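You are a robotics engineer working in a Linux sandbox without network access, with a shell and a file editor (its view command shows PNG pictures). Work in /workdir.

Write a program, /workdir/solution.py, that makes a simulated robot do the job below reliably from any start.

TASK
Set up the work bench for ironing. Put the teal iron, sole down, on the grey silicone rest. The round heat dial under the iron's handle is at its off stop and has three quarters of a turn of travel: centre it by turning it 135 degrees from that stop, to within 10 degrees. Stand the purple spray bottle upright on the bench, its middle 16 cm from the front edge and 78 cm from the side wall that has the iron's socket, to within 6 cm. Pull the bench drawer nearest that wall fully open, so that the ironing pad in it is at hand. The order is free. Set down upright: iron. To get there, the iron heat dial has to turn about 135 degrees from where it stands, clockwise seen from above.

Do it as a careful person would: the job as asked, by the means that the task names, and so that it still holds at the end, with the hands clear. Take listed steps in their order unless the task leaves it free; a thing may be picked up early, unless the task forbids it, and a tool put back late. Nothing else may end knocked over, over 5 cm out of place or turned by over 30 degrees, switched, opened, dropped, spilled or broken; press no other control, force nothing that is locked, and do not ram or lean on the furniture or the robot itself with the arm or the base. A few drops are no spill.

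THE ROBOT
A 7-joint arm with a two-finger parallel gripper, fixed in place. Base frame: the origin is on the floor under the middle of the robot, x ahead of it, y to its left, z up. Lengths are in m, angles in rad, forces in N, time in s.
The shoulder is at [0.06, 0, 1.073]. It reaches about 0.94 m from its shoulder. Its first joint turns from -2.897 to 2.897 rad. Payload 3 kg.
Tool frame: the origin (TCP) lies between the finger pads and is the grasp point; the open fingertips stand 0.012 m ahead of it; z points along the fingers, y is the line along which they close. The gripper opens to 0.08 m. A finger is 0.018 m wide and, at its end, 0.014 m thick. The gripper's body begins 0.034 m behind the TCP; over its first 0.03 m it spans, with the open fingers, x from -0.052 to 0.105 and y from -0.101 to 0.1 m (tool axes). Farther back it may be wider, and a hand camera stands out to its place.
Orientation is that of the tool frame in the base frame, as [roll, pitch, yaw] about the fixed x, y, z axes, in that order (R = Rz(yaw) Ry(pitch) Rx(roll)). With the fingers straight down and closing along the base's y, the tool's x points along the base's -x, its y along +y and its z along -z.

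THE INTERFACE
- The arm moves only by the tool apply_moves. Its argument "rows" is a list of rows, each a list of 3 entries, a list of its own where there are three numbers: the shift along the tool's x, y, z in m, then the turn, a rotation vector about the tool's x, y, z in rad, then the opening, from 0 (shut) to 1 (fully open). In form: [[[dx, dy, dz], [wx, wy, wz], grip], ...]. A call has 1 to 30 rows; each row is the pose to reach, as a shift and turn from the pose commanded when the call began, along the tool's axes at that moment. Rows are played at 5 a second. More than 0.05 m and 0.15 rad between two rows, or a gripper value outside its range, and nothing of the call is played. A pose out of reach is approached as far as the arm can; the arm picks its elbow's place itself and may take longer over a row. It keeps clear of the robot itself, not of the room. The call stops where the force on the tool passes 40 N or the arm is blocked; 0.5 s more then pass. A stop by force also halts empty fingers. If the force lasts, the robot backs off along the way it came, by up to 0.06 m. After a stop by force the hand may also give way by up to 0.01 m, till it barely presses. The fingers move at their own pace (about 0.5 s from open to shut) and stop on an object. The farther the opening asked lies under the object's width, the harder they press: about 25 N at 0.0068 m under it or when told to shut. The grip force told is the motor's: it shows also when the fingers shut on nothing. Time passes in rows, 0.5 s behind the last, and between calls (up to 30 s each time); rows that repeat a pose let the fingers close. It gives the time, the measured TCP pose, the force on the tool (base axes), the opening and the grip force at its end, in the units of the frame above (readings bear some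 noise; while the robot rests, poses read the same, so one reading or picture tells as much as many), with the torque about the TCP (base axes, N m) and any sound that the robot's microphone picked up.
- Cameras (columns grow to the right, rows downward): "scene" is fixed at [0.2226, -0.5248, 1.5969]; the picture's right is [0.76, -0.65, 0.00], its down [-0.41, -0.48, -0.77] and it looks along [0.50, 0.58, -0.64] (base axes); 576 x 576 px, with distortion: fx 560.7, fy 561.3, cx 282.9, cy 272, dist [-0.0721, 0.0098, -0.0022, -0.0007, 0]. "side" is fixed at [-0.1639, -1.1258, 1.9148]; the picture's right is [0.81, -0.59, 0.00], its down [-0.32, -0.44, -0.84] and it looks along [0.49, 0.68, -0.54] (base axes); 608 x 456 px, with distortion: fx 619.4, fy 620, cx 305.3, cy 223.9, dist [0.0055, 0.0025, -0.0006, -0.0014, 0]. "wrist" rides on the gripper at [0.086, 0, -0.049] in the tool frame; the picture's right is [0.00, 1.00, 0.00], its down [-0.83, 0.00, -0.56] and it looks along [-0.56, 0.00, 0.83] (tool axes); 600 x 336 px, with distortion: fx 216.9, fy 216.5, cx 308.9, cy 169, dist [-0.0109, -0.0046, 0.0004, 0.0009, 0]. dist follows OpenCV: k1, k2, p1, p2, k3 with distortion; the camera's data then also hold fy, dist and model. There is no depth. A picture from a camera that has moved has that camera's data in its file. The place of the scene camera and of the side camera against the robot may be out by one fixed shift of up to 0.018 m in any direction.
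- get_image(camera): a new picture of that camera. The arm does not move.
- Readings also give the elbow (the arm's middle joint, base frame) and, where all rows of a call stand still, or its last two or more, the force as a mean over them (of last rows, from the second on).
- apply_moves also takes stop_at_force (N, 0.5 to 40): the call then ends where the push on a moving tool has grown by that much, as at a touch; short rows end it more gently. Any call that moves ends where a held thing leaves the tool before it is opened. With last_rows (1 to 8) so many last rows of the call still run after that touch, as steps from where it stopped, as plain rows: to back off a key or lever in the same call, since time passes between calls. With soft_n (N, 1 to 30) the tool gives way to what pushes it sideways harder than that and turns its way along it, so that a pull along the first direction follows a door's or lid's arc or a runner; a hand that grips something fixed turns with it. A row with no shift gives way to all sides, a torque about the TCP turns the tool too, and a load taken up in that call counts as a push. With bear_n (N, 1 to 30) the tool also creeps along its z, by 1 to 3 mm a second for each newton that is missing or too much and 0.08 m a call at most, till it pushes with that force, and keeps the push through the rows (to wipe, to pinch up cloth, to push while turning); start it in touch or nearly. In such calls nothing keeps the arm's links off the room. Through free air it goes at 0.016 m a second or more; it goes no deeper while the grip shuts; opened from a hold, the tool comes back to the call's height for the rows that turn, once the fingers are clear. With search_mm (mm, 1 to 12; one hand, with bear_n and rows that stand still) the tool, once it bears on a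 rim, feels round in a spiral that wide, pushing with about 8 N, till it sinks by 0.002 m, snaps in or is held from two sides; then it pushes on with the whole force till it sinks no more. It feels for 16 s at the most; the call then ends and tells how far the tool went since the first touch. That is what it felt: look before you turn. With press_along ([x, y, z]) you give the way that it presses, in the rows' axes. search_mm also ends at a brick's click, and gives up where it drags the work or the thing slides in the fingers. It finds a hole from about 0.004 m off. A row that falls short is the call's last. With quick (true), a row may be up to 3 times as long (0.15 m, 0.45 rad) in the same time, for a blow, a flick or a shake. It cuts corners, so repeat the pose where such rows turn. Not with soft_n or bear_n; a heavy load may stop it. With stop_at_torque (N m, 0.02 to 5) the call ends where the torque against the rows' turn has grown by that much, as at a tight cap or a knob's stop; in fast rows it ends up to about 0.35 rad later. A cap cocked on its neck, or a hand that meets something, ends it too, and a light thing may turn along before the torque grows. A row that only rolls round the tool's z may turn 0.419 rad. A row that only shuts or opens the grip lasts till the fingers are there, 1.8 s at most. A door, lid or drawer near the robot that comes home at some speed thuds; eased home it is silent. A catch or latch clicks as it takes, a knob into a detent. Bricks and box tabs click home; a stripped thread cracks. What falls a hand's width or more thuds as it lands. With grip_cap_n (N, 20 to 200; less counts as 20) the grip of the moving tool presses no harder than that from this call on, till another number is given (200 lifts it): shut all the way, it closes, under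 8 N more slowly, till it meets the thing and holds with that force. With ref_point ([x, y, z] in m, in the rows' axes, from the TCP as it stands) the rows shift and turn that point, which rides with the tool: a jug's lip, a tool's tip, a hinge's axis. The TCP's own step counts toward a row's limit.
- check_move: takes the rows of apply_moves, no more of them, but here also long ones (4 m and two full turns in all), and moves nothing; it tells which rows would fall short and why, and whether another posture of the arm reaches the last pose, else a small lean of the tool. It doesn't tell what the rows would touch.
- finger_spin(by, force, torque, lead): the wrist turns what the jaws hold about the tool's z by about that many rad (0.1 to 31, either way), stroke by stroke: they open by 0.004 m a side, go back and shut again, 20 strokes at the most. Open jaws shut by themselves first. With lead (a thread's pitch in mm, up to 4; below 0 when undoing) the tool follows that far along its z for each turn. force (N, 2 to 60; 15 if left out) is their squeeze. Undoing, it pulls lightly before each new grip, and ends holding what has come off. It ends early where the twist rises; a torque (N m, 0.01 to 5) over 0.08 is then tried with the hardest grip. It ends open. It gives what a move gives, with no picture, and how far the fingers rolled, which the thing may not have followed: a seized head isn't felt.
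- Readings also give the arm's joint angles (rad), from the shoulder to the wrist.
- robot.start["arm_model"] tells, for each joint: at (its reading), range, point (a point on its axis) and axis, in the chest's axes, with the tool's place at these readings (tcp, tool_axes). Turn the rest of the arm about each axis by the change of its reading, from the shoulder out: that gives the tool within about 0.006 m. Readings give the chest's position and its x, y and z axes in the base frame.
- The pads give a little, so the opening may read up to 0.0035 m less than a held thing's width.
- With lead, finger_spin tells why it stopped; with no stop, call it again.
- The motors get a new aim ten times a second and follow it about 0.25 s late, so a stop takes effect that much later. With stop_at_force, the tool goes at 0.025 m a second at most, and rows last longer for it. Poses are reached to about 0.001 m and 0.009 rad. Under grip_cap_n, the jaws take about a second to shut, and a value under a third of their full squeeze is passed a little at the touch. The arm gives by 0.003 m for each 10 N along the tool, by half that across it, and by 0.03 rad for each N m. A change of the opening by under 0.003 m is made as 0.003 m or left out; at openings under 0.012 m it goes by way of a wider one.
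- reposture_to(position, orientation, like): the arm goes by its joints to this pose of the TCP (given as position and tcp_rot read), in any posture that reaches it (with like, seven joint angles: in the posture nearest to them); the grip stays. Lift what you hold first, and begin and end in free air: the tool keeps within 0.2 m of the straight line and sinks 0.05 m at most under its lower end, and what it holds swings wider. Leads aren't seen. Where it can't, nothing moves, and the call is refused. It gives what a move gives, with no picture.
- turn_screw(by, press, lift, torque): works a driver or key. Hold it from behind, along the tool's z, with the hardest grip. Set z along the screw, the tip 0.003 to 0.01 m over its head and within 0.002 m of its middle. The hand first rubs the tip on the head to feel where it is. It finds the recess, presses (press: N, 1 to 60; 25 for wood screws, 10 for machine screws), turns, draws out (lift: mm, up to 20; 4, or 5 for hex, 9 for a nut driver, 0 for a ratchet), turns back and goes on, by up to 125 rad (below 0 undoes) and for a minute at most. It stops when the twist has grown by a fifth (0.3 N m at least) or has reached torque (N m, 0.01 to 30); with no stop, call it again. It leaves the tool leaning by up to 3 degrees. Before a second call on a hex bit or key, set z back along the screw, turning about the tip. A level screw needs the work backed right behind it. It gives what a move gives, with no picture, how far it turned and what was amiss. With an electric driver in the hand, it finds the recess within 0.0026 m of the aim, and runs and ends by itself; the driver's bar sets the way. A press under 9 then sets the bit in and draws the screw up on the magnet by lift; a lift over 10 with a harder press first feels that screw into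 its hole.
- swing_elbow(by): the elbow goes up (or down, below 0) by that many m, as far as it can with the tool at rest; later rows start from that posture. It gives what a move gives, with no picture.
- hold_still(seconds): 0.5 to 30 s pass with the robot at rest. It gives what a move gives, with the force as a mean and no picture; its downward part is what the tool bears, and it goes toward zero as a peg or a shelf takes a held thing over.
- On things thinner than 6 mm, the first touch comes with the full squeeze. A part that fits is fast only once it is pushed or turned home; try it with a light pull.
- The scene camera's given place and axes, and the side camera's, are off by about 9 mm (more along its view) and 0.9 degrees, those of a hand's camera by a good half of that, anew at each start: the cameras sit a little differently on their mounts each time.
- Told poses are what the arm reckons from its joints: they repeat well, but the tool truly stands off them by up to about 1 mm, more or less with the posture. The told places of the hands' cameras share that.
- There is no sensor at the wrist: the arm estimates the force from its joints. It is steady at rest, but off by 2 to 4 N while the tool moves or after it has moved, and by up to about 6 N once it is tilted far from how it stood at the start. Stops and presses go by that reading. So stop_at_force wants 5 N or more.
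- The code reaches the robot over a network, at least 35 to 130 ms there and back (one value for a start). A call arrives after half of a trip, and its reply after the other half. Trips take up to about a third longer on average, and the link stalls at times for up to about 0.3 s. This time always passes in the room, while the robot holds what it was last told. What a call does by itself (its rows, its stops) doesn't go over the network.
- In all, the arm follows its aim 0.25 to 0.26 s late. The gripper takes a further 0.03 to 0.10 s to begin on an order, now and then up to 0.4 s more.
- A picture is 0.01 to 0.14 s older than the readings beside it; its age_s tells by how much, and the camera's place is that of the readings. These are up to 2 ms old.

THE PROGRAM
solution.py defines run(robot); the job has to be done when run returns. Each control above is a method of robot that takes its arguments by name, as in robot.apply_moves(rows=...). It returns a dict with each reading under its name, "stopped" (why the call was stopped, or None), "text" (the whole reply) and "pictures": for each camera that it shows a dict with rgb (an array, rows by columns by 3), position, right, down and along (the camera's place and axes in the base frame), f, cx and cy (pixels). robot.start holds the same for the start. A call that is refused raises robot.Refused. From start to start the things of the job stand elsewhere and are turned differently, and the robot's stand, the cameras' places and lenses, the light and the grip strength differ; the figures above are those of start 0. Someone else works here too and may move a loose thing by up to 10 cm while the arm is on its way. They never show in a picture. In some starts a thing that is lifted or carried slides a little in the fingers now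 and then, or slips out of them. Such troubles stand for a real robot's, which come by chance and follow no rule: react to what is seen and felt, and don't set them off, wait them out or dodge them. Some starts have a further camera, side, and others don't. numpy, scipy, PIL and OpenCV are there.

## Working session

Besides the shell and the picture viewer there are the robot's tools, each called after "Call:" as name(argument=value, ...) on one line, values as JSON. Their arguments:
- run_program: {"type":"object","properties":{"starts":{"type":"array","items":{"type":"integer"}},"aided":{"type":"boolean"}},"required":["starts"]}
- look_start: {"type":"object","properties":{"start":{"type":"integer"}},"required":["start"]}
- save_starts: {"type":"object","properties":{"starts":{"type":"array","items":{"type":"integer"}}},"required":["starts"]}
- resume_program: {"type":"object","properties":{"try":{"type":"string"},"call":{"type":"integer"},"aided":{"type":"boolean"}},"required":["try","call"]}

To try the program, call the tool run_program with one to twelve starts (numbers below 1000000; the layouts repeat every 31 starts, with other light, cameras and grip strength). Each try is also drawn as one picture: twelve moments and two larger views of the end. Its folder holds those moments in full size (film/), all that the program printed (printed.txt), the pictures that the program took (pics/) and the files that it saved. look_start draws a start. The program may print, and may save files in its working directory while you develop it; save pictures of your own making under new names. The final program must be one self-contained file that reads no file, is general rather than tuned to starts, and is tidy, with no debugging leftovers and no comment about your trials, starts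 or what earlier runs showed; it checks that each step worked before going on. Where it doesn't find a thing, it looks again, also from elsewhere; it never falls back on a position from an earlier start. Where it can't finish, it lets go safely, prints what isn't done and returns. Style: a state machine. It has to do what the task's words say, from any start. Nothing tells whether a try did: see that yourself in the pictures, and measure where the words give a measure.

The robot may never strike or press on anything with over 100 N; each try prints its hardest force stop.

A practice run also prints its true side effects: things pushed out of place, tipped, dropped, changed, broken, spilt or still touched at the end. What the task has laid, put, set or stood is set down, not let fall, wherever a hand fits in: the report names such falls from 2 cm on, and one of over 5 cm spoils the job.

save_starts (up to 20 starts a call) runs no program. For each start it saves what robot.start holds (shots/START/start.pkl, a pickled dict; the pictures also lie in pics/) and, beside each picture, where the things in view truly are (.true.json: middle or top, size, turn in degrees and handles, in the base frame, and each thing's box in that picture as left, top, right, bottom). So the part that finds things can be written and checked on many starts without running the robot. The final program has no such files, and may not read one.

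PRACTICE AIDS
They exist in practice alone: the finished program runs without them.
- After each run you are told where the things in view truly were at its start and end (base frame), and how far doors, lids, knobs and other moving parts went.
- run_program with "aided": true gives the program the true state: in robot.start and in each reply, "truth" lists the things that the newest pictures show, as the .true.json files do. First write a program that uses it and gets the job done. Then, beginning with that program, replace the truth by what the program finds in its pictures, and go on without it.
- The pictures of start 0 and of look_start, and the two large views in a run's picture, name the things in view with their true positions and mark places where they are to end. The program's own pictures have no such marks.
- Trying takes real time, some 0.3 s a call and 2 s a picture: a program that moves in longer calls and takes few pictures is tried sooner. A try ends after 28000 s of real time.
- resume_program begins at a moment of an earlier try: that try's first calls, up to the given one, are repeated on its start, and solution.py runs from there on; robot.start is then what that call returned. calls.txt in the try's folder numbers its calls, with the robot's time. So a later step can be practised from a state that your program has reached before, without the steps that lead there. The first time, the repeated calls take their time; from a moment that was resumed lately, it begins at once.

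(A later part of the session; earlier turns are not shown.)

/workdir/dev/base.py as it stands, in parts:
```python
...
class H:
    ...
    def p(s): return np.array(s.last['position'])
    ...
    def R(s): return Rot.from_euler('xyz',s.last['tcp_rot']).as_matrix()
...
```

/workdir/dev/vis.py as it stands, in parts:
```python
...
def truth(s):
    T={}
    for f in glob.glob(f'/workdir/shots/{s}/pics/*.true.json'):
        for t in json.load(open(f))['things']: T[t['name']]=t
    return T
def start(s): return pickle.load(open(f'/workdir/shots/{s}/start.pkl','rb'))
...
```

```bash
cd /workdir; cat dev/calib1.py; cat dev/pads.py; cat summ.py; cat solution.py | tail -60
```

```text
import sys; sys.path.insert(0,'/workdir/dev')
from vis import *
from scipy.optimize import least_squares
def logs(*runs):
    L=[]
    for r in runs: L+=[x for x in pickle.load(open(f'/workdir/runs/{r}/log.pkl','rb')) if x['cam']=='wrist']
    return L
def chroma(rgb):
    l=np.log(cv2.GaussianBlur(rgb.astype(np.float32),(0,0),0.8)+4); return l[...,0]-l[...,1],l[...,2]-l[...,1]
def samp(img,line): return cv2.remap(img,line[...,0].astype(np.float32),line[...,1].astype(np.float32),cv2.INTER_LINEAR,borderMode=cv2.BORDER_REPLICATE)
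def edges(rgb,member,px,n,reach):
    t=np.arange(-reach-4,reach+4.1,0.5); line=px[:,None]+t[:,None]*n[:,None]
    m=samp(member,line); c=np.cumsum(np.c_[np.zeros(len(m)),m],1); k=np.arange(8,len(t)-8)
    step=((c[:,k]-c[:,k-7])-(c[:,k+8]-c[:,k+1]))/7
    i=np.argmax(step-0.1*np.abs(t[k])/reach,1); s=step[np.arange(len(i)),i]; off=t[k][i]
    w=np.arange(-3.5,3.6,0.5)
    for _ in range(2):
        col=samp(rgb,px[:,None]+(off[:,None]+w)[...,None]*n[:,None]); a=col[:,:4].mean(1); b=col[:,-4:].mean(1); d=a-b
        al=np.clip(np.einsum('ntc,nc->nt',col[:,3:-3]-b[:,None],d)/(np.sum(d*d,1)[:,None]+1e-6),0,1)
        off=off+(al.mean(1)-0.5)*4.5
    e=px+off[:,None]*n; h,wd=member.shape
    ok=(s>0.6)&(e[:,0]>5)&(e[:,1]>5)&(e[:,0]<wd-6)&(e[:,1]<h-6)
    return e,ok,b
def boxpts(a,b): return np.array([[x,y,z] for x in (a[0],b[0]) for y in (a[1],b[1]) for z in (a[2],b[2])])
def outline(c,parts,occ=(),sp=4):
    polys=[];H=[]
    for P in list(parts)+list(occ):
        uv=c.proj(P).astype(np.float32); h=cv2.convexHull(uv,returnPoints=False)[:,0]; polys.append(uv[h]); H.append(h)
    pts=[];ns=[];idx=[]
    for k,P in enumerate(parts):
        h=H[k]; cen=polys[k].mean(0)
        for a,b in zip(h,np.roll(h,-1)):
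            ua,ub=c.proj(P[[a,b]]); L=np.linalg.norm(ub-ua); m=int(min(L,400)/sp)
            if m<1: continue
            t=(np.arange(m)+0.5)/m; Q=P[a]+t[:,None]*(P[b]-P[a]); uv=c.proj(Q); d=c.proj(Q+1e-3*(P[b]-P[a]))-uv; d/=np.linalg.norm(d,axis=1)[:,None]+1e-12
            n=np.c_[d[:,1],-d[:,0]]; n*=np.sign(np.sum(n*(uv-cen),1))[:,None]
            for q,u,nn,tt in zip(Q,uv,n,t):
                if all(cv2.pointPolygonTest(pl,tuple(map(float,u+nn*1.0)),True)<(0 if j<len(parts) else -4) for j,pl in enumerate(polys) if j!=k): pts.append(q); ns.append(nn); idx.append((k,a,b,tt))
    return np.array(pts).reshape(-1,3),np.array(ns).reshape(-1,2),np.array(idx).reshape(-1,4)
def rest_parts(slab=0.006,rim=0.012,w=0.07,l=0.148,rw=0.006):
    return [boxpts([-l,-w,0],[l,w,slab]),boxpts([-l,-w,0],[l,-w+rw,rim]),boxpts([-l,w-rw,0],[l,w,rim])]
if __name__=='__main__':
    L=logs('003_start1','004_start1','005_start1')
    x=np.zeros(6+4); g0=np.array([0.006,0.012,0.07,0.148])
    o=np.array([0.7,0.25,0.76])
    for reach in (12,6,3,3):
        M=[]
        for l in L:
            c=Cam(l['pic'],x[:3],x[3:6]); a,b=chroma(c.rgb); s=(a*0.21-b*0.33)/0.39
            grey=np.clip((0.28-s)/0.15,0,1).astype(np.float32)
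            parts=[p+o for p in rest_parts(*(g0+x[6:]))]
            if (((parts[0]-c.p)@c.R[:,2])<0.03).any(): continue
            P,n,idx=outline(c,parts)
            if len(P)==0: continue
            e,ok,out=edges(c.rgb.astype(np.float32),grey,c.proj(P),n,reach)
            M.append((l,idx[ok],n[ok],e[ok]))
        def res(x,sep=False):
            parts=np.array(rest_parts(*(g0+x[6:])))+o; r=[]
            for l,idx,n,e in M:
                k,a,b=idx[:,:3].astype(int).T; P=parts[k,a]+idx[:,3:]*(parts[k,b]-parts[k,a])
                r.append(np.sum((Cam(l['pic'],x[:3],x[3:6]).proj(P)-e)*n,1))
            return r if sep else np.concatenate(r+[x[6:]/0.0005])
        x=least_squares(res,x,loss='cauchy',f_scale=reach/6,x_scale=1e-3).x
        print(reach,(x*1000).round(2),np.median(np.abs(res(x))))
    print([(len(r),round(float(np.median(np.abs(r))),2)) for r in res(x,True) if len(r)])
    np.save('/workdir/dev/mount1.npy',x[:6])
import sys; sys.path.insert(0,'/workdir/dev')
from calib1 import *
np.set_printoptions(linewidth=200,suppress=True)
CAM_P=np.array([0.0863,0,-0.0495]); CAM_R=Rot.from_rotvec([-0.4675,-0.4675,1.5197]).as_matrix()
def toolcam(pic,x):
    p=dict(pic); p.update(position=CAM_P,right=CAM_R[:,0],down=CAM_R[:,1],along=CAM_R[:,2]); return Cam(p,x[:3],x[3:6])
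def segs(g,w):
    h,zt,zb,t,t2,h2=g; S=[]
    for s in (-1,1):
        y=w/2
        for a,b in (([h,y+.002,zt],[h,y+t-.002,zt]),([h,y+t,zb+.002],[h,y+t,zt-.002]),([h-.003,y+t2,zb],[-h2+.003,y+t2,zb]),([-h2,y+.002,zb],[-h2,y+t2-.002,zb])):
            S.append([np.array(a)*[1,s,1],np.array(b)*[1,s,1],np.array([0,(y+t/2)*s,0.003])])
    return np.array(S)
T=np.linspace(0,1,6)
def pts(g,w):
    S=segs(g,w); return (S[:,None,0]+T[:,None]*(S[:,None,1]-S[:,None,0])).reshape(-1,3)
def normals(c,g,w):
    S=c.proj(segs(g,w)); d=S[:,1]-S[:,0]; d/=np.linalg.norm(d,axis=1)[:,None]; n=np.c_[d[:,1],-d[:,0]]
    n*=np.sign(np.sum(n*(S[:,0]-S[:,2]),1))[:,None]; return np.repeat(n,len(T),0)
def dark(rgb):
    l=np.log(cv2.GaussianBlur(rgb.astype(np.float32),(0,0),0.7).mean(2)+6); return (-l/0.7).astype(np.float32)
G0=np.array([0.0088,0.012,-0.0055,0.0088,0.0082,0.0088])
def coarse(pic,w,g):
    D=dark(pic['rgb']); best=None
    for dz in np.arange(-0.014,0.0141,0.002):
        c=toolcam(pic,np.r_[0,0,dz,0,0,0]); px=c.proj(pts(g,w)); n=normals(c,g,w)
        sh=np.stack(np.meshgrid(np.arange(-24,25.),np.arange(-24,25.)),-1).reshape(-1,1,2)
        sc=np.clip(samp(D,px-2*n+sh)-samp(D,px+2*n+sh),-.5,1).mean(1); i=sc.argmax()
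        if best is None or sc[i]>best[0]: best=(sc[i],np.r_[-sh[i,0]*0.095/217,dz,0,0,0])
    return best
if __name__=='__main__':
    items=[(s,start(s)['pictures']['wrist'],0.08) for s in range(40)]
    L=logs('003_start1','004_start1','005_start1','006_start1')
    items+=[(1,l['pic'],l['w']) for l in L if l['w']<0.001 or l['w']>0.079][::2]
    X=np.zeros((40,6)); sc=[]
    for s,pic,w in items[:40]: q,X[s]=coarse(pic,w,G0); sc.append(q)
    print(np.round(sc,2))
    g=G0.copy()
    for reach in (4,3,2):
        M=[]
        for s,pic,w in items:
            c=toolcam(pic,X[s]); n=normals(c,g,w); e,ok,_=edges(pic['rgb'].astype(np.float32),dark(pic['rgb']),c.proj(pts(g,w)),n,reach); M.append((s,pic,w,n,e,ok))
        def res(v,sep=False):
            g=v[:6]; X=v[6:].reshape(-1,6)
            r=[np.sum((toolcam(pic,X[s]).proj(pts(g,w))-e)*n,1)[ok] for s,pic,w,n,e,ok in M]
            return r if sep else np.concatenate(r+[0.3*(X/[.003,.003,.004,.005,.005,.005]).ravel(),0.3*(g-G0)/0.001])
        v=least_squares(res,np.r_[g,X.ravel()],loss='soft_l1',f_scale=0.5,x_scale=1e-3,max_nfev=12).x; g=v[:6]; X=v[6:].reshape(-1,6)
        print((g*1000).round(2))
    print((X*1000).round(1)[:12]); print(X.mean(0)*1000,X.std(0)*1000)
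    print([(len(r),round(float(np.median(np.abs(r))),2)) for r in res(v,True)])
import pickle,json,glob,os,sys
import numpy as np
def truth(s):
    T={}
    for f in glob.glob(f'shots/{s}/pics/*.true.json'):
        for t in json.load(open(f))['things']: T[t['name']]=t
    return T
if __name__=='__main__':
  for s in sorted(int(x) for x in os.listdir('shots')):
    d=pickle.load(open(f'shots/{s}/start.pkl','rb'))
    T=truth(s)
    b=T['work bench']; yaw=np.radians(b['yaw'])
    u=np.array([np.sin(yaw),-np.cos(yaw)]); v=np.array([np.cos(yaw),np.sin(yaw)])
    o=np.array(b['top'][:2])-0.43*u+0.72*v
    def B(p): q=np.array(p[:2])-o; return '(%.3f %.3f)'%(q@u,q@v)
    def W(t): return '%s %4d'%(B(t['centre']),(t['yaw']-b['yaw']+90+180)%360-180)
    ir=T['iron']
    print('%2d'%s,len(d['pictures']),'byaw %d'%(b['yaw']-90),'rob',B([0.06,0]),'iron',W(ir),'r=%.2f'%np.hypot(ir['centre'][0]-.06,ir['centre'][1]),'rest',W(T['silicone iron rest']),'bot',W(T['small spray bottle']),'h',B(T['left bench drawer']['handles'][0]) if 'left bench drawer' in T else None,'z%.2f'%b['top'][2],'tcp',B(d['position']),'cam',B(d['pictures']['scene']['position']))
        m=min(n,30-hold)
        rows=[[list(map(float,d*(i/n))),list(map(float,w*(i/n))),s.grip] for i in range(1,m+1)]
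        rows+=[rows[-1]]*hold
        t=time.time()
        s.last=s.r.apply_moves(rows=rows,**kw)
        print('go t=%.1f'%s.last['time'],'err',np.round((s.p-p)*1000,1),'%.3f'%np.linalg.norm(Rot.from_matrix(s.R.T@R).as_rotvec()),'F',s.last['contact_force'],'w',s.last['grip_width'],s.last['grasp_force'],'q',s.last['joint angles'],s.last['stopped'])
        if m<n and not s.last['stopped']: return s.go(p,R,None,step,turn,hold,**kw)
        return s.last
    def snap(s,cam='wrist',tag=''):
        r=s.r.get_image(camera=cam); pic=dict(r['pictures'][cam]); 
        s.log.append(dict(tag=tag,cam=cam,pic=pic,p=s.p,R=s.R,w=s.last['grip_width'],truth=r.get('truth')))
        return r
    def save(s): pickle.dump(s.log,open('log.pkl','wb'))
def things(r):
    t=r['truth']
    return {x['name']:x for x in t}
CAM_P=np.array([0.086,0,-0.049]); 
CAM_R=np.column_stack([[0,1,0],[-0.8269,0,-0.5623],[-0.5623,0,0.8269]])
def view_pose(target,az,el,dist,aim=0.12):
    """camera looks along azimuth az, el below level, at target; camera on upper side"""
    a=np.array([np.cos(az)*np.cos(el),np.sin(az)*np.cos(el),-np.sin(el)])
    e2=el+aim
    al=np.array([np.cos(az)*np.cos(e2),np.sin(az)*np.cos(e2),-np.sin(e2)])
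    return a,al
def look(target,az,el,dist,flip=False,aim=0.15):
    a=np.array([np.cos(az)*np.cos(el),np.sin(az)*np.cos(el),-np.sin(el)])
    e2=el+(aim if not flip else -aim)
    al=np.array([np.cos(az)*np.cos(e2),np.sin(az)*np.cos(e2),-np.sin(e2)])
    right=np.array([np.sin(az),-np.cos(az),0])*(-1 if flip else 1)
    C=np.column_stack([right,np.cross(al,right),al])
    R=C@CAM_R.T
    R=Rot.from_matrix(R).as_matrix()
    return np.asarray(target)-a*dist-R@CAM_P,R
def Rz(a): return Rot.from_euler('z',a).as_matrix()
def dr(r):
    T=things(r); return T['left bench drawer']['now'] if 'left bench drawer' in T else None
def run(robot):
    h=H(robot); d=np.radians
    hp=np.array([0.413,0.333,0.655])
    def ori(phi,psi=0):
        z=np.array([np.cos(phi),0,-np.sin(phi)]); return frame_zx(z*np.cos(psi)+np.array([0,1,0])*np.sin(psi),[0,1,0])
    D=frame_zx([0,0,-1],[-1,0,0])
    h.go([0.36,0.33,1.0],D,hold=1); h.snap()
    h.go([0.33,0.33,0.82],frame_zx([0.3,0,-1],[-1,0,0]),hold=1); h.snap()
    h.go([0.28,0.33,0.85],ori(d(80)),hold=1); h.snap()
    h.go([0.27,0.33,0.74],ori(d(45)),hold=1); h.snap()
    R=ori(d(10)); z=R[:,2]
    h.go(hp-0.1*z,R,grip=0.5,hold=1); h.snap(); h.snap('side')
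    h.go(hp-0.02*z,R,hold=1); h.snap()
    r=h.go(hp+0.04*z,R,step=0.003,stop_at_force=8); print('depth',(h.p-hp)); h.snap()
    h.go(hp+0.0*z,R); h.go(grip=0.0,hold=2); h.snap()
    h.go(grip=0.4,hold=2); h.go(hp+0.012*z,R); h.go(grip=0.0,hold=2); h.snap()
    p0=h.p
    for s,phi in ((0.01,10),(0.03,10),(0.08,15),(0.16,25),(0.24,35),(0.31,35)):
        R=ori(d(phi)); r=h.go(hp+[-s,0,0]+0.012*R[:,2],R,step=0.01,turn=0.04); print(s,dr(r),r.get('sound'))
    h.snap(); h.snap('side'); h.snap('scene')
    r=h.go(h.p+[-0.04,0,0],step=0.003,stop_at_force=12); print(r['text'],dr(r))
    h.go(grip=0.5,hold=2); r=h.go(h.p-0.05*h.R[:,2]); print(dr(r)); r=h.go(h.p+[0.1,0,0.25],ori(d(80)),hold=1); h.snap()
    r=h.go([0.3,0.33,1.0],D,hold=1); h.snap(); h.snap('side'); print(dr(r))
    h.save()
```

```bash
cd /workdir; ls runs/007_start1/pics; cat runs/007_start1/printed.txt | cut -c1-220; python3 dev/mosaic.py 3 0.8 $(ls runs/007_start1/pics/*wrist.png | head -9); cat dev/mosaic.py
```

```text
000_scene.json
000_scene.png
000_side.json
000_side.png
000_wrist.json
000_wrist.png
002_wrist.json
002_wrist.png
004_wrist.json
004_wrist.png
007_wrist.json
007_wrist.png
009_wrist.json
009_wrist.png
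011_wrist.json
011_wrist.png
012_side.json
012_side.png
014_wrist.json
014_wrist.png
017_wrist.json
017_wrist.png
020_wrist.json
020_wrist.png
025_wrist.json
025_wrist.png
033_wrist.json
033_wrist.png
034_side.json
034_side.png
035_scene.json
035_scene.png
040_wrist.json
040_wrist.png
042_wrist.json
042_wrist.png
043_side.json
043_side.png
go t=1.8 err [-0.5 -0.2 -0.6] 0.001 F [-0.6, 0.6, -0.2] w 0.08 0.2 q [0.546, -0.218, 0.286, 2.503, 0.08, 0.848, 0.771] None
go t=3.6 err [0.8 0.4 0.9] 0.002 F [0.0, 1.5, -0.2] w 0.08 0.1 q [0.691, 0.204, 0.112, 2.621, -1.131, 0.255, 1.89] None
go t=7.0 err [-0.9  0.2 -0.8] 0.004 F [-0.1, 0.9, -1.0] w 0.08 0.0 q [2.585, 0.428, -1.346, 2.738, 0.813, 0.353, 2.07] None
go t=7.9 err [ 8.7 -1.1 95.8] 0.536 F [0.5, 0.7, -0.4] w 0.08 0.1 q [2.501, 0.461, -1.197, 2.747, 0.873, 0.241, 2.075] None
go t=9.2 err [-35.9  -4.  162.4] 1.140 F [-0.6, 0.9, -0.9] w 0.04 0.0 q [2.496, 0.464, -1.187, 2.749, 0.876, 0.232, 2.077] None
go t=11.7 err [-8.6 -0.7 13.4] 0.084 F [-1.0, 1.8, -2.3] w 0.04 0.0 q [2.15, 1.724, -0.583, 1.885, 2.016, -0.578, 1.7] None
go t=13.2 err [-59.4  -0.7  23.4] 0.086 F [-0.9, 1.0, -3.7] w 0.04 0.2 q [2.124, 1.724, -0.585, 1.885, 1.972, -0.578, 1.73] None
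depth [-0.02   -0.0007  0.0165]
go t=14.0 err [-17.8  -1.1  16.7] 0.086 F [-1.0, 1.4, -3.9] w 0.04 0.0 q [2.122, 1.728, -0.588, 1.883, 1.97, -0.576, 1.731] None
go t=15.3 err [0.  0.  0.1] 0.009 F [-1.0, 1.2, -3.6] w 0.0 18.2 q [2.128, 1.724, -0.59, 1.892, 1.967, -0.562, 1.737] None
go t=16.8 err [0. 0. 0.] 0.000 F [-1.0, 1.2, -3.7] w 0.032 0.1 q [2.128, 1.724, -0.59, 1.892, 1.967, -0.562, 1.737] None
go t=17.6 err [-28.9  -1.2  18.7] 0.095 F [-1.4, 1.6, -3.5] w 0.032 0.0 q [2.128, 1.726, -0.592, 1.892, 1.965, -0.56, 1.738] None
go t=18.9 err [0. 0. 0.] 0.000 F [-1.5, 1.6, -3.6] w 0.0 18.0 q [2.128, 1.726, -0.592, 1.892, 1.965, -0.56, 1.738] None
go t=19.8 err [-18.9  -1.2  18.7] 0.095 F [-1.2, 1.7, -3.5] w 0.0 18.0 q [2.128, 1.726, -0.592, 1.892, 1.965, -0.56, 1.738] None
0.01 0.0 None
go t=20.5 err [ 1.1 -1.2 18.7] 0.095 F [-1.4, 1.7, -3.4] w 0.0 18.2 q [2.128, 1.726, -0.592, 1.892, 1.965, -0.56, 1.738] None
0.03 0.0 None
go t=21.7 err [34.3 -1.2 15.2] 0.008 F [-0.1, 1.6, -2.7] w 0.0 18.5 q [2.152, 1.723, -0.572, 1.88, 2.025, -0.581, 1.695] None
0.08 0.0 None
go t=22.6 err [103.3  -0.7  15.2] 0.150 F [0.9, 1.2, -2.7] w 0.0 17.6 q [2.164, 1.698, -0.555, 1.894, 2.026, -0.581, 1.695] None
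0.16 0.0 None
go t=23.4 err [182.3  -1.5  17.1] 0.316 F [-0.2, 1.8, -4.0] w 0.0 18.4 q [2.173, 1.693, -0.553, 1.906, 2.025, -0.571, 1.702] None
0.24 0.0 None
go t=24.2 err [249.8  -1.1  16.9] 0.316 F [0.7, 1.6, -3.7] w 0.0 18.0 q [2.175, 1.688, -0.55, 1.906, 2.028, -0.576, 1.698] None
0.31 0.0 None
go t=25.3 err [39.2 -0.2  0.2] 0.000 F [0.3, 1.0, -3.4] w 0.0 18.4 q [2.175, 1.686, -0.548, 1.906, 2.028, -0.579, 1.698] None
time: 25.3
position: [0.3618, 0.3317, 0.6652]
tcp_rot: [1.866, -0.002, 1.572]
contact_force: [0.3, 1.0, -3.4]
ft_torque: [-0.14, -0.21, -0.25]
grip_width: 0.0
grasp_force: 18.4
joint angles: [2.175, 1.686, -0.548, 1.906, 2.028, -0.579, 1.698]
elbow: [-0.078, 0.276, 0.967]
out of reach, approached as far as the arm can: row 2 (row 2: the arm would meet the robot's body; short by 0.005 m and 0.0 rad)
joints allow a turn about the tool's z of: [0.0, -5.236]
chest position: [-0.0, 0.0001, 1.073]
chest axes: [[1.0, 0.0, 0.0], [0.0, 1.0, 0.0], [0.0, 0.0, 1.0]] 0.0
go t=26.7 err [0.1 0.  0.1] 0.000 F [0.4, 1.1, -3.7] w 0.04 0.2 q [2.175, 1.686, -0.548, 1.906, 2.028, -0.579, 1.698] None
go t=27.4 err [ 47.8   0.1 -14.5] 0.000 F [0.4, 0.9, -3.5] w 0.04 0.0 q [2.175, 1.686, -0.548, 1.906, 2.028, -0.579, 1.698] None
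0.0
go t=28.2 err [-100.     0.  -250.1] 1.101 F [0.5, 1.0, -3.5] w 0.04 0.1 q [2.175, 1.686, -0.548, 1.906, 2.028, -0.579, 1.698] None
go t=29.0 err [  61.9    1.7 -334.7] 1.933 F [0.5, 1.1, -3.6] w 0.04 0.1 q [2.175, 1.686, -0.548, 1.906, 2.028, -0.579, 1.698] None
0.0
import sys
from PIL import Image, ImageDraw
def mosaic(files,out,cols=2,scale=1.0):
    ims=[Image.open(f).convert('RGB') for f in files]
    w=int(max(i.width for i in ims)*scale); h=int(max(i.height for i in ims)*scale)
    M=Image.new('RGB',(w*cols,h*((len(ims)+cols-1)//cols)))
    for k,im in enumerate(ims):
        im=im.resize((int(im.width*scale),int(im.height*scale)),Image.LANCZOS)
        ImageDraw.Draw(im).text((3,3),files[k].split('/')[-1],fill=(255,255,0))
        M.paste(im,((k%cols)*w,(k//cols)*h))
    M.save(out)
if __name__=='__main__':
    mosaic(sys.argv[3:],'/tmp/m.png',int(sys.argv[1]),float(sys.argv[2]))
```

View /tmp/m.png

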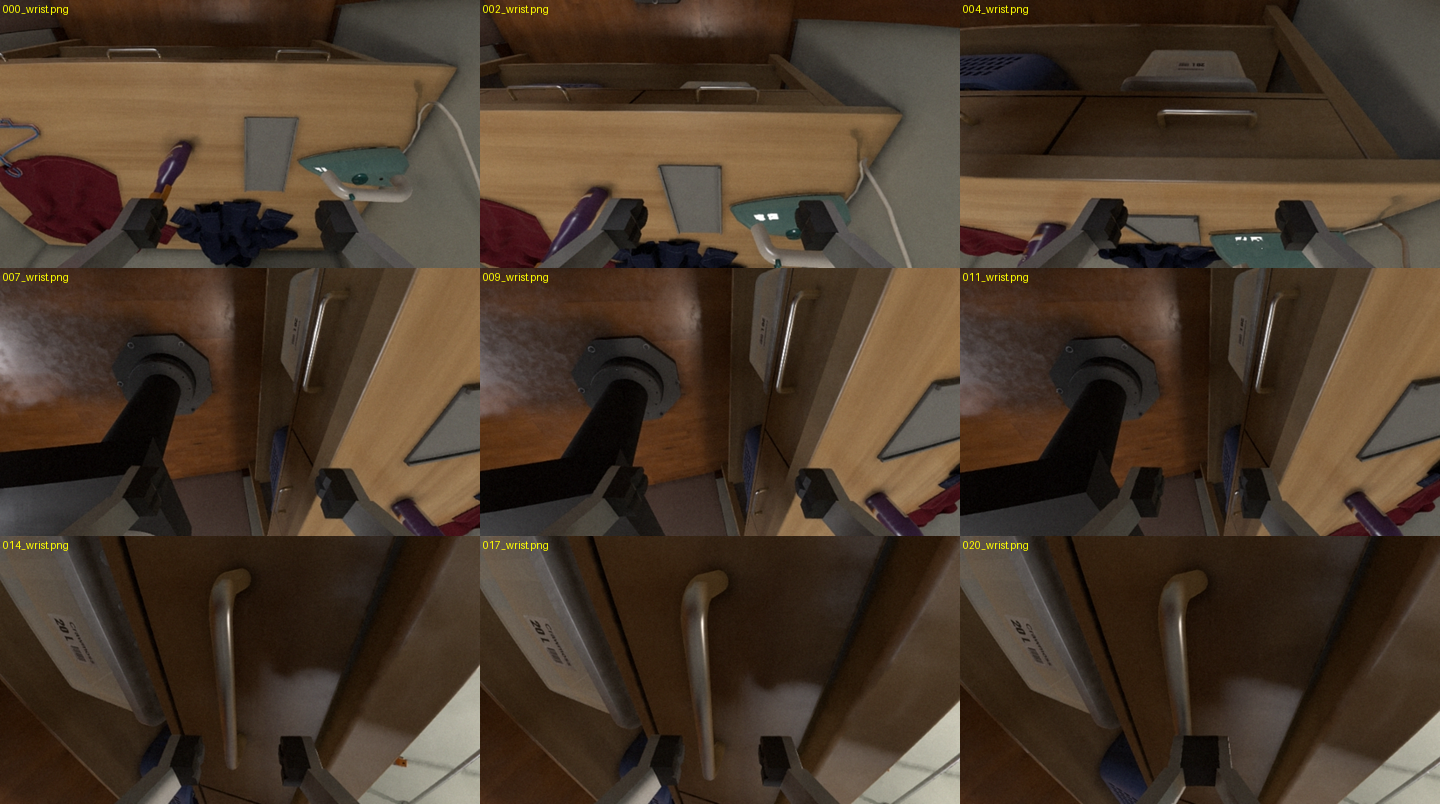

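```bash
cd /workdir; python3 - <<'E'
import sys; sys.path.insert(0,'dev')
from vis import *
for s in range(31):
    T=truth(s); b=T['work bench']; a=np.radians(b['yaw']-90); R=Rot.from_euler('z',a).as_matrix(); o=np.array(b['top'])+R@[-0.46,0.78,0]
    B=lambda p:'(%.2f %.2f)'%tuple(((np.r_[p[:2],0]-o)@R)[:2])
    W=lambda t,k=0:B(t['centre'])+'%5d'%((t['yaw']-b['yaw']+90+k+180)%360-180)
    print('%2d'%s,'%3d'%(b['yaw']-90),'sh',B([0.06,0]),'iron',W(T['iron'],180),'rest',W(T['silicone iron rest'],90),'bot',W(T['small spray bottle'],180),'tcp',B(start(s)['position']))
d=start(0); print(d['arm_model'])
print(truth(0).keys()); print(truth(0)['left bench drawer']); print(truth(0)['iron'])
E
```

```text
 0   0 sh (-0.56 -0.46) iron (0.30 -0.20)  -31 rest (0.28 -0.41) -180 bot (0.20 -0.69)  -48 tcp (-0.09 -0.41)
 1   0 sh (-0.36 -0.66) iron (0.28 -0.18)  -90 rest (0.28 -0.41) -180 bot (0.24 -0.66)  134 tcp (-0.00 -0.48)
 2   0 sh (-0.46 -0.66) iron (0.24 -0.19) -167 rest (0.29 -0.40)   -9 bot (0.20 -0.64) -124 tcp (-0.07 -0.54)
 3   0 sh (-0.41 -0.61) iron (0.28 -0.10)  175 rest (0.29 -0.37)   42 bot (0.26 -0.61)  -84 tcp (-0.13 -0.22)
 4 -45 sh (-0.28 -0.62) iron (0.31 -0.15) -121 rest (0.28 -0.41) -180 bot (0.20 -0.60)   65 tcp (0.09 -0.48)
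 5 -45 sh (-0.38 -0.72) iron (0.27 -0.15)   52 rest (0.31 -0.48)  177 bot (0.16 -0.68) -139 tcp (-0.25 -0.41)
 6   0 sh (-0.26 -0.66) iron (0.31 -0.16)   21 rest (0.28 -0.41) -180 bot (0.20 -0.68) -157 tcp (0.05 -0.43)
 7   0 sh (-0.56 -0.46) iron (0.26 -0.13)  111 rest (0.28 -0.41) -180 bot (0.20 -0.55) -137 tcp (-0.29 -0.11)
 8   0 sh (-0.46 -0.66) iron (0.26 -0.19)  176 rest (0.30 -0.47)   -2 bot (0.20 -0.63)   53 tcp (-0.06 -0.83)
 9   0 sh (-0.26 -0.76) iron (0.31 -0.16)    2 rest (0.29 -0.46)    0 bot (0.19 -0.62)    1 tcp (0.04 -0.49)
10   0 sh (-0.41 -0.61) iron (0.27 -0.15) -143 rest (0.26 -0.39)   -1 bot (0.22 -0.68)   82 tcp (-0.09 -0.38)
11 -45 sh (-0.38 -0.62) iron (0.27 -0.16)  170 rest (0.33 -0.44)  -87 bot (0.24 -0.72) -165 tcp (0.12 -0.73)
12 -45 sh (-0.33 -0.67) iron (0.27 -0.19) -154 rest (0.33 -0.50)  -96 bot (0.25 -0.73)  173 tcp (0.11 -0.82)
13 -45 sh (-0.33 -0.77) iron (0.29 -0.15)   -5 rest (0.28 -0.41) -180 bot (0.18 -0.55)  144 tcp (-0.10 -0.50)
14 -45 sh (-0.23 -0.67) iron (0.30 -0.21)  166 rest (0.28 -0.41) -180 bot (0.22 -0.59)  -85 tcp (0.14 -0.75)
15 -45 sh (-0.33 -0.67) iron (0.25 -0.14)  125 rest (0.28 -0.41) -180 bot (0.22 -0.59)    1 tcp (-0.00 -0.58)
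16 -45 sh (-0.43 -0.47) iron (0.33 -0.16)   68 rest (0.28 -0.41) -180 bot (0.24 -0.57)  166 tcp (-0.02 -0.33)
17 -45 sh (-0.48 -0.57) iron (0.25 -0.18) -179 rest (0.28 -0.41) -180 bot (0.15 -0.61)  -91 tcp (-0.26 -0.24)
18   0 sh (-0.36 -0.76) iron (0.27 -0.16)  -88 rest (0.28 -0.41) -180 bot (0.21 -0.63) -122 tcp (-0.32 -0.25)
19 -45 sh (-0.43 -0.62) iron (0.35 -0.16)   -5 rest (0.28 -0.41) -180 bot (0.24 -0.63)  119 tcp (0.04 -0.54)
20   0 sh (-0.26 -0.76) iron (0.34 -0.12)   11 rest (0.29 -0.45)   13 bot (0.22 -0.67) -114 tcp (0.08 -0.48)
21   0 sh (-0.26 -0.86) iron (0.26 -0.14) -132 rest (0.28 -0.41) -180 bot (0.24 -0.60)   19 tcp (0.22 -0.79)
22   0 sh (-0.26 -0.76) iron (0.27 -0.17)  108 rest (0.31 -0.48)    4 bot (0.18 -0.66)   66 tcp (0.20 -0.76)
23   0 sh (-0.26 -0.76) iron (0.29 -0.16)  -24 rest (0.28 -0.41) -180 bot (0.17 -0.64)  -48 tcp (0.14 -0.47)
24   0 sh (-0.51 -0.51) iron (0.25 -0.15) -140 rest (0.26 -0.48) -174 bot (0.25 -0.67)  -39 tcp (-0.21 -0.28)
25 -45 sh (-0.28 -0.82) iron (0.28 -0.21)    5 rest (0.32 -0.49)    2 bot (0.20 -0.68)   26 tcp (0.12 -0.60)
26   0 sh (-0.36 -0.66) iron (0.28 -0.15)   90 rest (0.28 -0.41) -180 bot (0.25 -0.68)  -69 tcp (0.00 -0.72)
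27 -45 sh (-0.48 -0.62) iron (0.27 -0.13)   43 rest (0.28 -0.41) -180 bot (0.17 -0.65)   -6 tcp (-0.17 -0.46)
28 -45 sh (-0.53 -0.47) iron (0.27 -0.15)   52 rest (0.28 -0.41) -180 bot (0.15 -0.61)  155 tcp (-0.09 -0.55)
29   0 sh (-0.26 -0.66) iron (0.33 -0.09)  172 rest (0.28 -0.41) -180 bot (0.24 -0.57)    8 tcp (-0.04 -0.18)
30   0 sh (-0.31 -0.71) iron (0.28 -0.12)   48 rest (0.28 -0.41) -180 bot (0.25 -0.56)  -98 tcp (0.10 -0.75)
{'at': [0.07889, -0.25168, 0.01745, 2.26928, 0.00506, 1.12452, 0.09425], 'range': [[-2.86234, 2.86234], [-1.72788, 1.72788], [-2.86234, 2.86234], [0.10472, 3.03687], [-2.86234, 2.86234], [-0.57596, 3.12414], [-3.64774, 2.07694]], 'point': [[0.06, 0.0, 0.0], [0.06, 0.0, 0.0], [-0.0184, -0.0062, 0.306], [0.0611, 0.0015, 0.3266], [0.4413, 0.0377, 0.2351], [0.4413, 0.0377, 0.2351], [0.5289, 0.0459, 0.128]], 'axis': [[0.0, 0.0, 1.0], [-0.0788, 0.9969, 0.0], [-0.2482, -0.0196, 0.9685], [-0.0957, 0.9954, -0.0044], [0.8979, 0.0844, -0.4321], [-0.0935, 0.9956, 0.0001], [-0.0006, 0.0001, -1.0]], 'slides': [False, False, False, False, False, False, False], 'tcp': [0.5288, 0.0459, 0.028], 'tool_axes': [[-1.0, 0.0005, 0.0006], [0.0005, 1.0, 0.0001], [-0.0006, 0.0001, -1.0]]}
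dict_keys(['iron', 'silicone iron rest', 'iron heat dial', 'small spray bottle', 'work bench', 'left bench drawer', 'bench light switch rocker'])
{'name': 'left bench drawer', 'centre': [0.812, 0.133, 0.632], 'handles': [[0.613, 0.133, 0.655]], 'moves': 'slides', 'axis': [-1.0, 0.0, 0.0], 'now': 0.0, 'shut_open': [0.0, 0.33], 'box': [161, 318, 294, 468]}
{'name': 'iron', 'centre': [0.917, 0.263, 0.836], 'size': [0.28, 0.115, 0.151], 'yaw': 149.0, 'tilt': 0, 'foot_top_z': [0.76, 0.911], 'handles': [[0.908, 0.268, 0.889]], 'box': [216, 202, 333, 280]}
```

```bash
cd /workdir; mkdir -p src; cat > dev/kin0.py <<'E'
import numpy as np
from scipy.spatial.transform import Rotation as Rot
def unit(v):
    v=np.asarray(v,float); return v/np.linalg.norm(v,axis=-1,keepdims=True)
def pose(p=(0,0,0),R=np.eye(3)):
    T=np.eye(4); T[:3,:3]=R; T[:3,3]=p; return T
def axes(z,x):
    z=unit(z); x=np.asarray(x,float); x=unit(x-z*(x@z)); return np.column_stack([x,np.cross(z,x),z])
class Kin:
    def __init__(s,start):
        m=start['arm_model']; chest=pose(start['chest position'],np.array(start['chest axes']).T)
        s.at=np.array(m['at']); s.lo,s.hi=np.array(m['range']).T
        F=[chest@pose(p,axes(a,np.roll(np.abs(a),1)+[.1,.2,-.7])) for p,a in zip(m['point'],m['axis'])]
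        F.append(chest@pose(m['tcp'],Rot.from_matrix(np.array(m['tool_axes']).T).as_matrix()))
        s.F=F; s.A=[F[0]]+[np.linalg.inv(a)@b for a,b in zip(F,F[1:])]
    def frames(s,q):
        d=np.atleast_2d(q)-s.at; c,n=np.cos(d),np.sin(d); out=np.empty((8,len(d),3,4)); T=np.broadcast_to(s.A[0][:3],(len(d),3,4))
        for i in range(7):
            out[i]=T; out[i,...,0]=c[:,i,None]*T[...,0]+n[:,i,None]*T[...,1]; out[i,...,1]=c[:,i,None]*T[...,1]-n[:,i,None]*T[...,0]
            T=(out[i].reshape(-1,4)@s.A[i+1]).reshape(-1,3,4)
        out[7]=T; return out
    def jac(s,q):
        F=s.frames(q); z=F[:7,...,2]; J=np.concatenate([np.cross(z,F[7,...,3]-F[:7,...,3]),z],-1).transpose(1,2,0); return F[7],J
    def err(s,T,G):
        return np.concatenate([G[...,:3,3]-T[...,3],0.5*np.cross(T[...,:3],G[...,:3,:3],axis=-2).sum(-1)],-1)
    def ik(s,G,q,n=30,clip=True):
        q=np.array(np.atleast_2d(q),float)
        for _ in range(n):
            T,J=s.jac(q); e=s.err(T,G); dq=(J.transpose(0,2,1)@np.linalg.solve(J@J.transpose(0,2,1)+1e-4*np.eye(6),e[...,None]))[...,0]
            q+=dq*np.minimum(1,0.4/(np.abs(dq).max(1,keepdims=True)+1e-9))
            if clip: q=np.clip(q,s.lo,s.hi)
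        return q,np.linalg.norm(s.err(s.frames(q)[7],G),axis=1)
E
cat dev/kin0.py > solution.py; cat >> solution.py <<'E'
import pickle
def run(robot):
    K=Kin(robot.start); log=[]; np.set_printoptions(precision=3,suppress=True,linewidth=200)
    last=robot.start
    def rep(q):
        T=K.frames(q)[7,0]
        try: r=robot.reposture_to(position=T[:,3].tolist(),orientation=Rot.from_matrix(T[:,:3]).as_euler('xyz').tolist(),like=list(map(float,q)))
        except robot.Refused as e: print('refused',e); return None
        print('t',r['time'],'dq',np.array(r['joint angles'])-q,'dp',(np.array(r['position'])-T[:,3])*1000,r['stopped']); return r
    q0=np.array(last['joint angles'])
    r=rep(q0+[0.1,0,0,0,0,0,0]); print(r['text'])
    rep(q0+[0.5,0,-0.5,0,0,0,0]); rep(q0+[1.0,-.2,-1.0,0,0,0,0]); rep(q0+[0,-.2,0,0,1.5,0,-1]); rep(q0+[0,-.2,0,0,-1.5,0,-2.5]); rep(q0+[0,-.2,0,0,-2.6,0,-2.5]);rep(q0+[0,-.2,0,0,0,-1.5,0])
    rng=np.random.default_rng(0)
    for k in range(10):
        q=np.array([0,-.5,0,2.0,0,1.3,-.8])+rng.uniform(-1,1,7)*[0.3,.2,1.0,.3,1.2,.4,1.5]; q[0]-=q[2]*.6+0.2
        r=rep(q)
        if r is None: continue
        for j in range(4):
            d=rng.normal(0,0.04,3)*(j!=0); w=rng.normal(0,0.2,3)*(j!=0)
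            n=int(max(np.linalg.norm(d)/.03,np.linalg.norm(w)/.1))+1 if j<3 else 15
            if j==0: n=5
            r2=robot.apply_moves(rows=[[list(map(float,d*i/n)),list(map(float,w*i/n)),1.0] for i in range(1,n+1)])
            log.append((r['joint angles'],r2['joint angles'],d,w,n,'out of reach' in r2['text'])); r=r2
    pickle.dump(log,open('ctl.pkl','wb'))
E
```

```text
(no output)
```

Call:
run_program(starts=[8], aided=true)

```text
start 8: the program ran to its end; ended at 134 s after 57 calls; force stops 0; side effects: none; picture: runs/008_start8/film.png
truly, at the start (base frame, m): iron middle [0.777, 0.469, 0.836], turned -4.0 degrees; silicone iron rest middle [0.823, 0.192, 0.766], turned -92.0 degrees; iron heat dial middle [0.792, 0.468, 0.839], turned to 0.0 degrees (shut 0.0, open 270.0); small spray bottle middle [0.723, 0.029, 0.872], turned -127.0 degrees; work bench top [0.98, -0.12, 0.76], turned 90.0 degrees; left bench drawer middle [0.712, 0.334, 0.632], slid to 0.0 (shut 0.0, open 0.33); small spray bottle trigger middle [0.741, 0.054, 0.94], turned to -0.0 degrees (shut 0.0, open 20.0)
truly, at the end (base frame, m): iron middle [0.777, 0.469, 0.836], turned -4.0 degrees; silicone iron rest middle [0.823, 0.192, 0.766], turned -92.0 degrees; iron heat dial middle [0.792, 0.468, 0.839], turned to 0.0 degrees (shut 0.0, open 270.0); small spray bottle middle [0.723, 0.029, 0.872], turned -127.0 degrees; work bench top [0.98, -0.12, 0.76], turned 90.0 degrees; left bench drawer middle [0.712, 0.334, 0.632], slid to 0.0 (shut 0.0, open 0.33); bench light switch rocker middle [0.58, 0.645, 1.243], turned to 7.0 degrees (shut -7.0, open 7.0); iron plug middle [0.83, 0.648, 1.3], turned 0.0 degrees
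truly, parts that move: iron heat dial turns from 0 (shut) to 270 (open) degrees: 0 at the start, 0 to 0 on the way, 0 at the end; left bench drawer slides from 0 (shut) to 330 (open) mm: 0 at the start, 0 to 0 on the way, 0 at the end; small spray bottle trigger turns from 0 (shut) to 20 (open) degrees: -0 at the start, -0 to -0 on the way, -0 at the end; bench light switch rocker turns from -7 (shut) to 7 (open) degrees: 7 at the start, 7 to 7 on the way, 7 at the end; door handle turns from 0 (shut) to 40 (open) degrees: -0 at the start, -0 to -0 on the way, -0 at the end
t 0.9 dq [-0.006  0.002  0.005 -0.001  0.     0.    -0.002] dp [ 0.196 -0.507 -0.051] None
time: 0.9
position: [0.4729, -0.1323, 1.1077]
tcp_rot: [-3.14, -0.002, -3.039]
contact_force: [0.6, 0.7, 0.9]
ft_torque: [-0.13, 0.03, -0.06]
grip_width: 0.08
grasp_force: 0.0
joint angles: [-0.14, -0.377, -0.154, 2.367, -0.065, 1.15, -0.36]
elbow: [0.018, -0.0071, 1.3968]
chest position: [0.0001, 0.0, 1.0732]
chest axes: [[1.0, 0.0, 0.0], [0.0, 1.0, 0.0], [0.0, 0.0, 1.0]]
t 2.5 dq [-0.027  0.009  0.025 -0.001  0.011  0.002 -0.01 ] dp [-0.029 -0.021  0.11 ] None
t 4.1 dq [-0.026  0.029  0.021  0.002  0.032 -0.005 -0.031] dp [ 0.082  0.497 -0.435] None
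t 6.9 dq [ 0.023 -0.002 -0.016  0.    -0.006 -0.016  0.   ] dp [ 0.267 -0.195 -0.205] None
t 11.7 dq [-0.019  0.001  0.014  0.     0.006 -0.012 -0.003] dp [-0.583 -0.177 -0.41 ] None
t 14.0 dq [-0.061  0.005  0.047 -0.003  0.005 -0.019  0.027] dp [ 0.205 -0.292 -0.38 ] None
t 18.7 dq [ 0.014 -0.002 -0.007  0.002  0.016 -0.003 -0.019] dp [-0.249  0.423  0.028] None
t 22.2 dq [ 0.007 -0.001 -0.004 -0.003 -0.003 -0.     0.   ] dp [ 0.318 -0.088  0.557] None
t 33.1 dq [ 0.01   0.004 -0.003 -0.001 -0.011  0.006  0.009] dp [-0.476  0.458  0.147] None
t 44.7 dq [-0.004  0.002  0.002 -0.     0.002 -0.003 -0.001] dp [-0.01  -0.432 -0.352] None
t 56.1 dq [-0.01  -0.008  0.004 -0.002  0.008  0.009 -0.006] dp [-0.372  0.144  0.173] None
t 67.5 dq [-0.029  0.017  0.013  0.     0.027  0.003 -0.017] dp [ 0.463 -0.352 -0.417] None
t 77.7 dq [ 0.036 -0.013 -0.025 -0.003 -0.019  0.006  0.017] dp [-0.459 -0.236  0.143] None
t 88.3 dq [-0.029  0.01   0.022  0.     0.023 -0.001 -0.014] dp [0.212 0.192 0.119] None
t 101.4 dq [ 0.009 -0.003 -0.005 -0.001 -0.006  0.002  0.004] dp [-0.248  0.407 -0.15 ] None
t 114.6 dq [ 0.012  0.002 -0.008 -0.001 -0.002 -0.004 -0.   ] dp [ 0.547 -0.134  0.16 ] None
t 126.2 dq [ 0.006  0.    -0.005  0.002 -0.    -0.003 -0.005] dp [ 0.424 -0.44  -0.247] None
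```

```bash
cd /workdir; cat > dev/ident.py <<'E'
import sys; sys.path.insert(0,'dev')
from kin0 import *; from vis import start; import pickle
np.set_printoptions(precision=3,suppress=True,linewidth=200)
K=Kin(start(8)); L=pickle.load(open('runs/008_start8/ctl.pkl','rb'))
for q0,q1,d,w,n,oor in L:
    q0=np.array(q0); q1=np.array(q1); T0=K.frames(q0)[7,0]; T1=K.frames(q1)[7,0]
    dd=T0[:,:3].T@(T1[:,3]-T0[:,3]); ww=Rot.from_matrix(T0[:,:3].T@T1[:,:3]).as_rotvec()
    q=q0[None]
    for t in np.linspace(0,1,21)[1:]:
        G=pose(T0[:,3]+T0[:,:3]@dd*t,T0[:,:3]@Rot.from_rotvec(ww*t).as_matrix()); q,e=K.ik(G,q,3)
    T,J=K.jac(q1); N=np.linalg.svd(J[0])[2][-1]; N*=np.sign(N[2])
    print(q0,n,int(oor),'move %.2f'%np.linalg.norm(q1-q0),'null dev %.3f'%((q1-q[0])@N),'N',N.round(2))
E
python3 dev/ident.py
```

```text
[ 0.44  -0.593 -0.922  1.707  0.749  1.63  -0.48 ] 5 0 move 0.00 null dev -0.001 N [-0.59  0.45  0.12 -0.06  0.49  0.33 -0.29]
[ 0.44  -0.593 -0.922  1.707  0.749  1.63  -0.478] 2 0 move 0.33 null dev -0.007 N [ 0.41 -0.56  0.08  0.06 -0.53 -0.39  0.28]
[ 0.604 -0.55  -1.178  1.644  0.845  1.688 -0.494] 3 0 move 0.31 null dev 0.000 N [-0.5   0.53  0.09 -0.06  0.45  0.42 -0.27]
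[ 0.506 -0.606 -1.059  1.874  0.911  1.672 -0.401] 15 0 move 0.40 null dev 0.004 N [ 0.28 -0.62  0.17  0.07 -0.48 -0.43  0.3 ]
[-0.522 -0.642  0.44   2.014 -0.466  1.295  0.377] 5 0 move 0.00 null dev -0.000 N [-0.7  -0.2   0.39  0.04  0.43 -0.19 -0.32]
[-0.52  -0.642  0.438  2.014 -0.464  1.293  0.375] 6 0 move 0.82 null dev -0.014 N [-0.74 -0.24  0.49  0.04  0.27 -0.19 -0.21]
[-0.792 -0.363  0.719  1.778 -0.634  1.768  0.733] 3 0 move 0.43 null dev -0.007 N [-0.69 -0.31  0.37  0.05  0.35 -0.32 -0.25]
[-0.737 -0.604  0.644  2.032 -0.794  1.592  0.759] 15 0 move 0.23 null dev -0.005 N [-0.69 -0.31  0.37  0.05  0.36 -0.3  -0.27]
[-0.208 -0.466 -0.401  2.103 -0.719  1.651 -1.206] 5 0 move 0.00 null dev -0.002 N [-0.74  0.13  0.54  0.04  0.23 -0.21 -0.2 ]
[-0.206 -0.466 -0.401  2.103 -0.719  1.653 -1.206] 5 0 move 0.41 null dev 0.005 N [-0.73  0.05  0.65  0.02  0.11 -0.14 -0.08]
[-0.213 -0.25  -0.307  2.175 -0.951  1.67  -0.972] 4 0 move 0.57 null dev 0.005 N [-0.7  -0.01  0.72 -0.   -0.03  0.03  0.02]
[-0.201  0.058 -0.274  1.848 -0.799  1.969 -0.859] 15 0 move 0.35 null dev -0.000 N [-0.69 -0.02  0.72 -0.01 -0.04  0.05  0.03]
[-0.503 -0.648  0.949  2.232  0.782  1.293 -1.609] 5 0 move 0.00 null dev -0.000 N [-0.55 -0.44  0.3  -0.06  0.43  0.35 -0.3 ]
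[-0.503 -0.648  0.949  2.232  0.782  1.293 -1.609] 4 0 move 0.44 null dev -0.288 N [-0.66 -0.3   0.38 -0.05  0.4   0.31 -0.28]
[-0.213 -0.67   0.651  2.196  0.738  1.33  -1.48 ] 4 0 move 0.52 null dev -0.024 N [-0.65 -0.37  0.38 -0.04  0.38  0.21 -0.32]
[-0.33  -0.539  0.848  2.026  0.492  1.511 -1.192] 15 0 move 0.66 null dev -0.179 N [-0.62 -0.31  0.39 -0.04  0.43  0.22 -0.37]
[ 0.454 -0.593 -0.738  1.873  0.234  1.346  0.112] 5 0 move 0.00 null dev 0.001 N [-0.65  0.33  0.31 -0.02  0.48  0.1  -0.36]
[ 0.452 -0.593 -0.737  1.874  0.234  1.344  0.112] 4 0 move 0.61 null dev 0.017 N [-0.75  0.25  0.29 -0.01  0.41  0.03 -0.35]
[ 0.347 -0.567 -0.559  1.58   0.079  1.759  0.328] 4 0 move 0.78 null dev -0.016 N [-0.66  0.19  0.25  0.    0.54 -0.02 -0.42]
[ 0.218 -0.859 -0.367  2.012 -0.038  1.241  0.414] 15 0 move 0.19 null dev 0.007 N [-0.65  0.14  0.27  0.01  0.57 -0.04 -0.4 ]
[ 0.141 -0.367 -0.906  1.925 -0.188  1.297  0.646] 5 0 move 0.00 null dev -0.000 N [-0.67  0.3   0.47  0.02  0.39 -0.07 -0.29]
[ 0.141 -0.368 -0.904  1.925 -0.19   1.297  0.646] 4 0 move 0.89 null dev -0.005 N [-0.52 -0.25  0.72  0.01 -0.32 -0.05  0.2 ]
[ 0.084  0.279 -1.051  1.511  0.197  1.475  0.585] 6 0 move 0.64 null dev 0.013 N [-0.53 -0.21  0.74  0.03 -0.29 -0.12  0.16]
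[-0.124  0.298 -0.913  1.442  0.529  1.592  0.122] 15 0 move 0.25 null dev 0.010 N [-0.47 -0.23  0.75  0.03 -0.34 -0.11  0.18]
[ 0.175 -0.459 -0.59   2.016  0.079  0.97   0.632] 5 0 move 0.00 null dev 0.000 N [-0.66  0.2   0.48 -0.01  0.44  0.03 -0.31]
[ 0.175 -0.459 -0.592  2.014  0.08   0.972  0.63 ] 4 0 move 0.56 null dev 0.009 N [-0.59  0.12  0.47  0.01  0.53 -0.02 -0.37]
[ 0.009 -0.499 -0.419  2.138 -0.063  0.606  0.915] 4 0 move 0.63 null dev 0.012 N [-0.28  0.06  0.32 -0.01  0.72  0.01 -0.55]
[-0.038 -0.588 -0.36   2.443  0.035  0.122  1.119] 15 0 move 0.63 null dev 0.015 N [-0.57  0.04  0.45  0.    0.56 -0.   -0.39]
[ 0.101 -0.674 -0.864  2.22   0.316  1.299 -1.805] 5 0 move 0.00 null dev 0.001 N [-0.56  0.42  0.33 -0.03  0.47  0.15 -0.4 ]
[ 0.099 -0.674 -0.864  2.22   0.316  1.297 -1.805] 5 0 move 0.41 null dev -0.005 N [-0.58  0.29  0.34 -0.01  0.54  0.04 -0.41]
[-0.026 -0.745 -0.634  2.208  0.089  1.084 -1.822] 8 0 move 2.10 null dev -0.004 N [-0.39 -0.3   0.77  0.05 -0.31 -0.2   0.18]
[ 0.122  0.208 -1.271  1.183  0.819  2.302 -1.866] 15 0 move 1.27 null dev 0.009 N [-0.71  0.34  0.31 -0.03  0.42  0.12 -0.32]
[ 0.126 -0.386 -0.037  1.953  0.904  0.965 -0.175] 5 0 move 0.00 null dev -0.001 N [-0.74  0.02  0.55 -0.03  0.29  0.19 -0.15]
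[ 0.126 -0.389 -0.038  1.955  0.904  0.965 -0.176] 2 0 move 0.21 null dev -0.001 N [-0.75  0.04  0.56 -0.03  0.27  0.19 -0.12]
[ 0.103 -0.36  -0.136  1.881  0.969  1.094 -0.098] 7 0 move 1.27 null dev -0.002 N [-0.67 -0.03  0.74  0.   -0.07 -0.05  0.01]
[ 0.033  0.084 -0.424  1.302  1.253  2.03   0.087] 15 0 move 0.34 null dev 0.009 N [-0.58 -0.07  0.77  0.01 -0.21 -0.13  0.03]
[-0.45  -0.354  0.398  1.878  0.642  1.354 -2.023] 5 0 move 0.00 null dev -0.000 N [-0.75 -0.1   0.56 -0.03  0.26  0.15 -0.16]
[-0.45  -0.353  0.398  1.876  0.642  1.354 -2.021] 3 0 move 0.26 null dev -0.023 N [-0.75 -0.14  0.54 -0.03  0.27  0.12 -0.2 ]
[-0.408 -0.368  0.504  1.847  0.475  1.461 -1.899] 3 0 move 0.47 null dev 0.025 N [-0.7  -0.18  0.53 -0.03  0.36  0.13 -0.23]
[-0.466 -0.377  0.637  1.969  0.457  1.051 -1.761] 15 0 move 0.31 null dev -0.016 N [-0.69 -0.23  0.49 -0.03  0.39  0.15 -0.24]
```

```bash
cd /workdir; ls runs/008_start8/film; python3 dev/mosaic.py 3 0.8 runs/007_start1/pics/034_side.png runs/007_start1/pics/035_scene.png $(ls runs/008_start8/film/* | tail -2) shots/6/pics/000_s*.png
```

```text
00_0s.png
01_14s.png
02_30s.png
03_42s.png
04_56s.png
05_71s.png
06_76s.png
07_86s.png
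08_96s.png
09_108s.png
10_123s.png
11_134s.png
```

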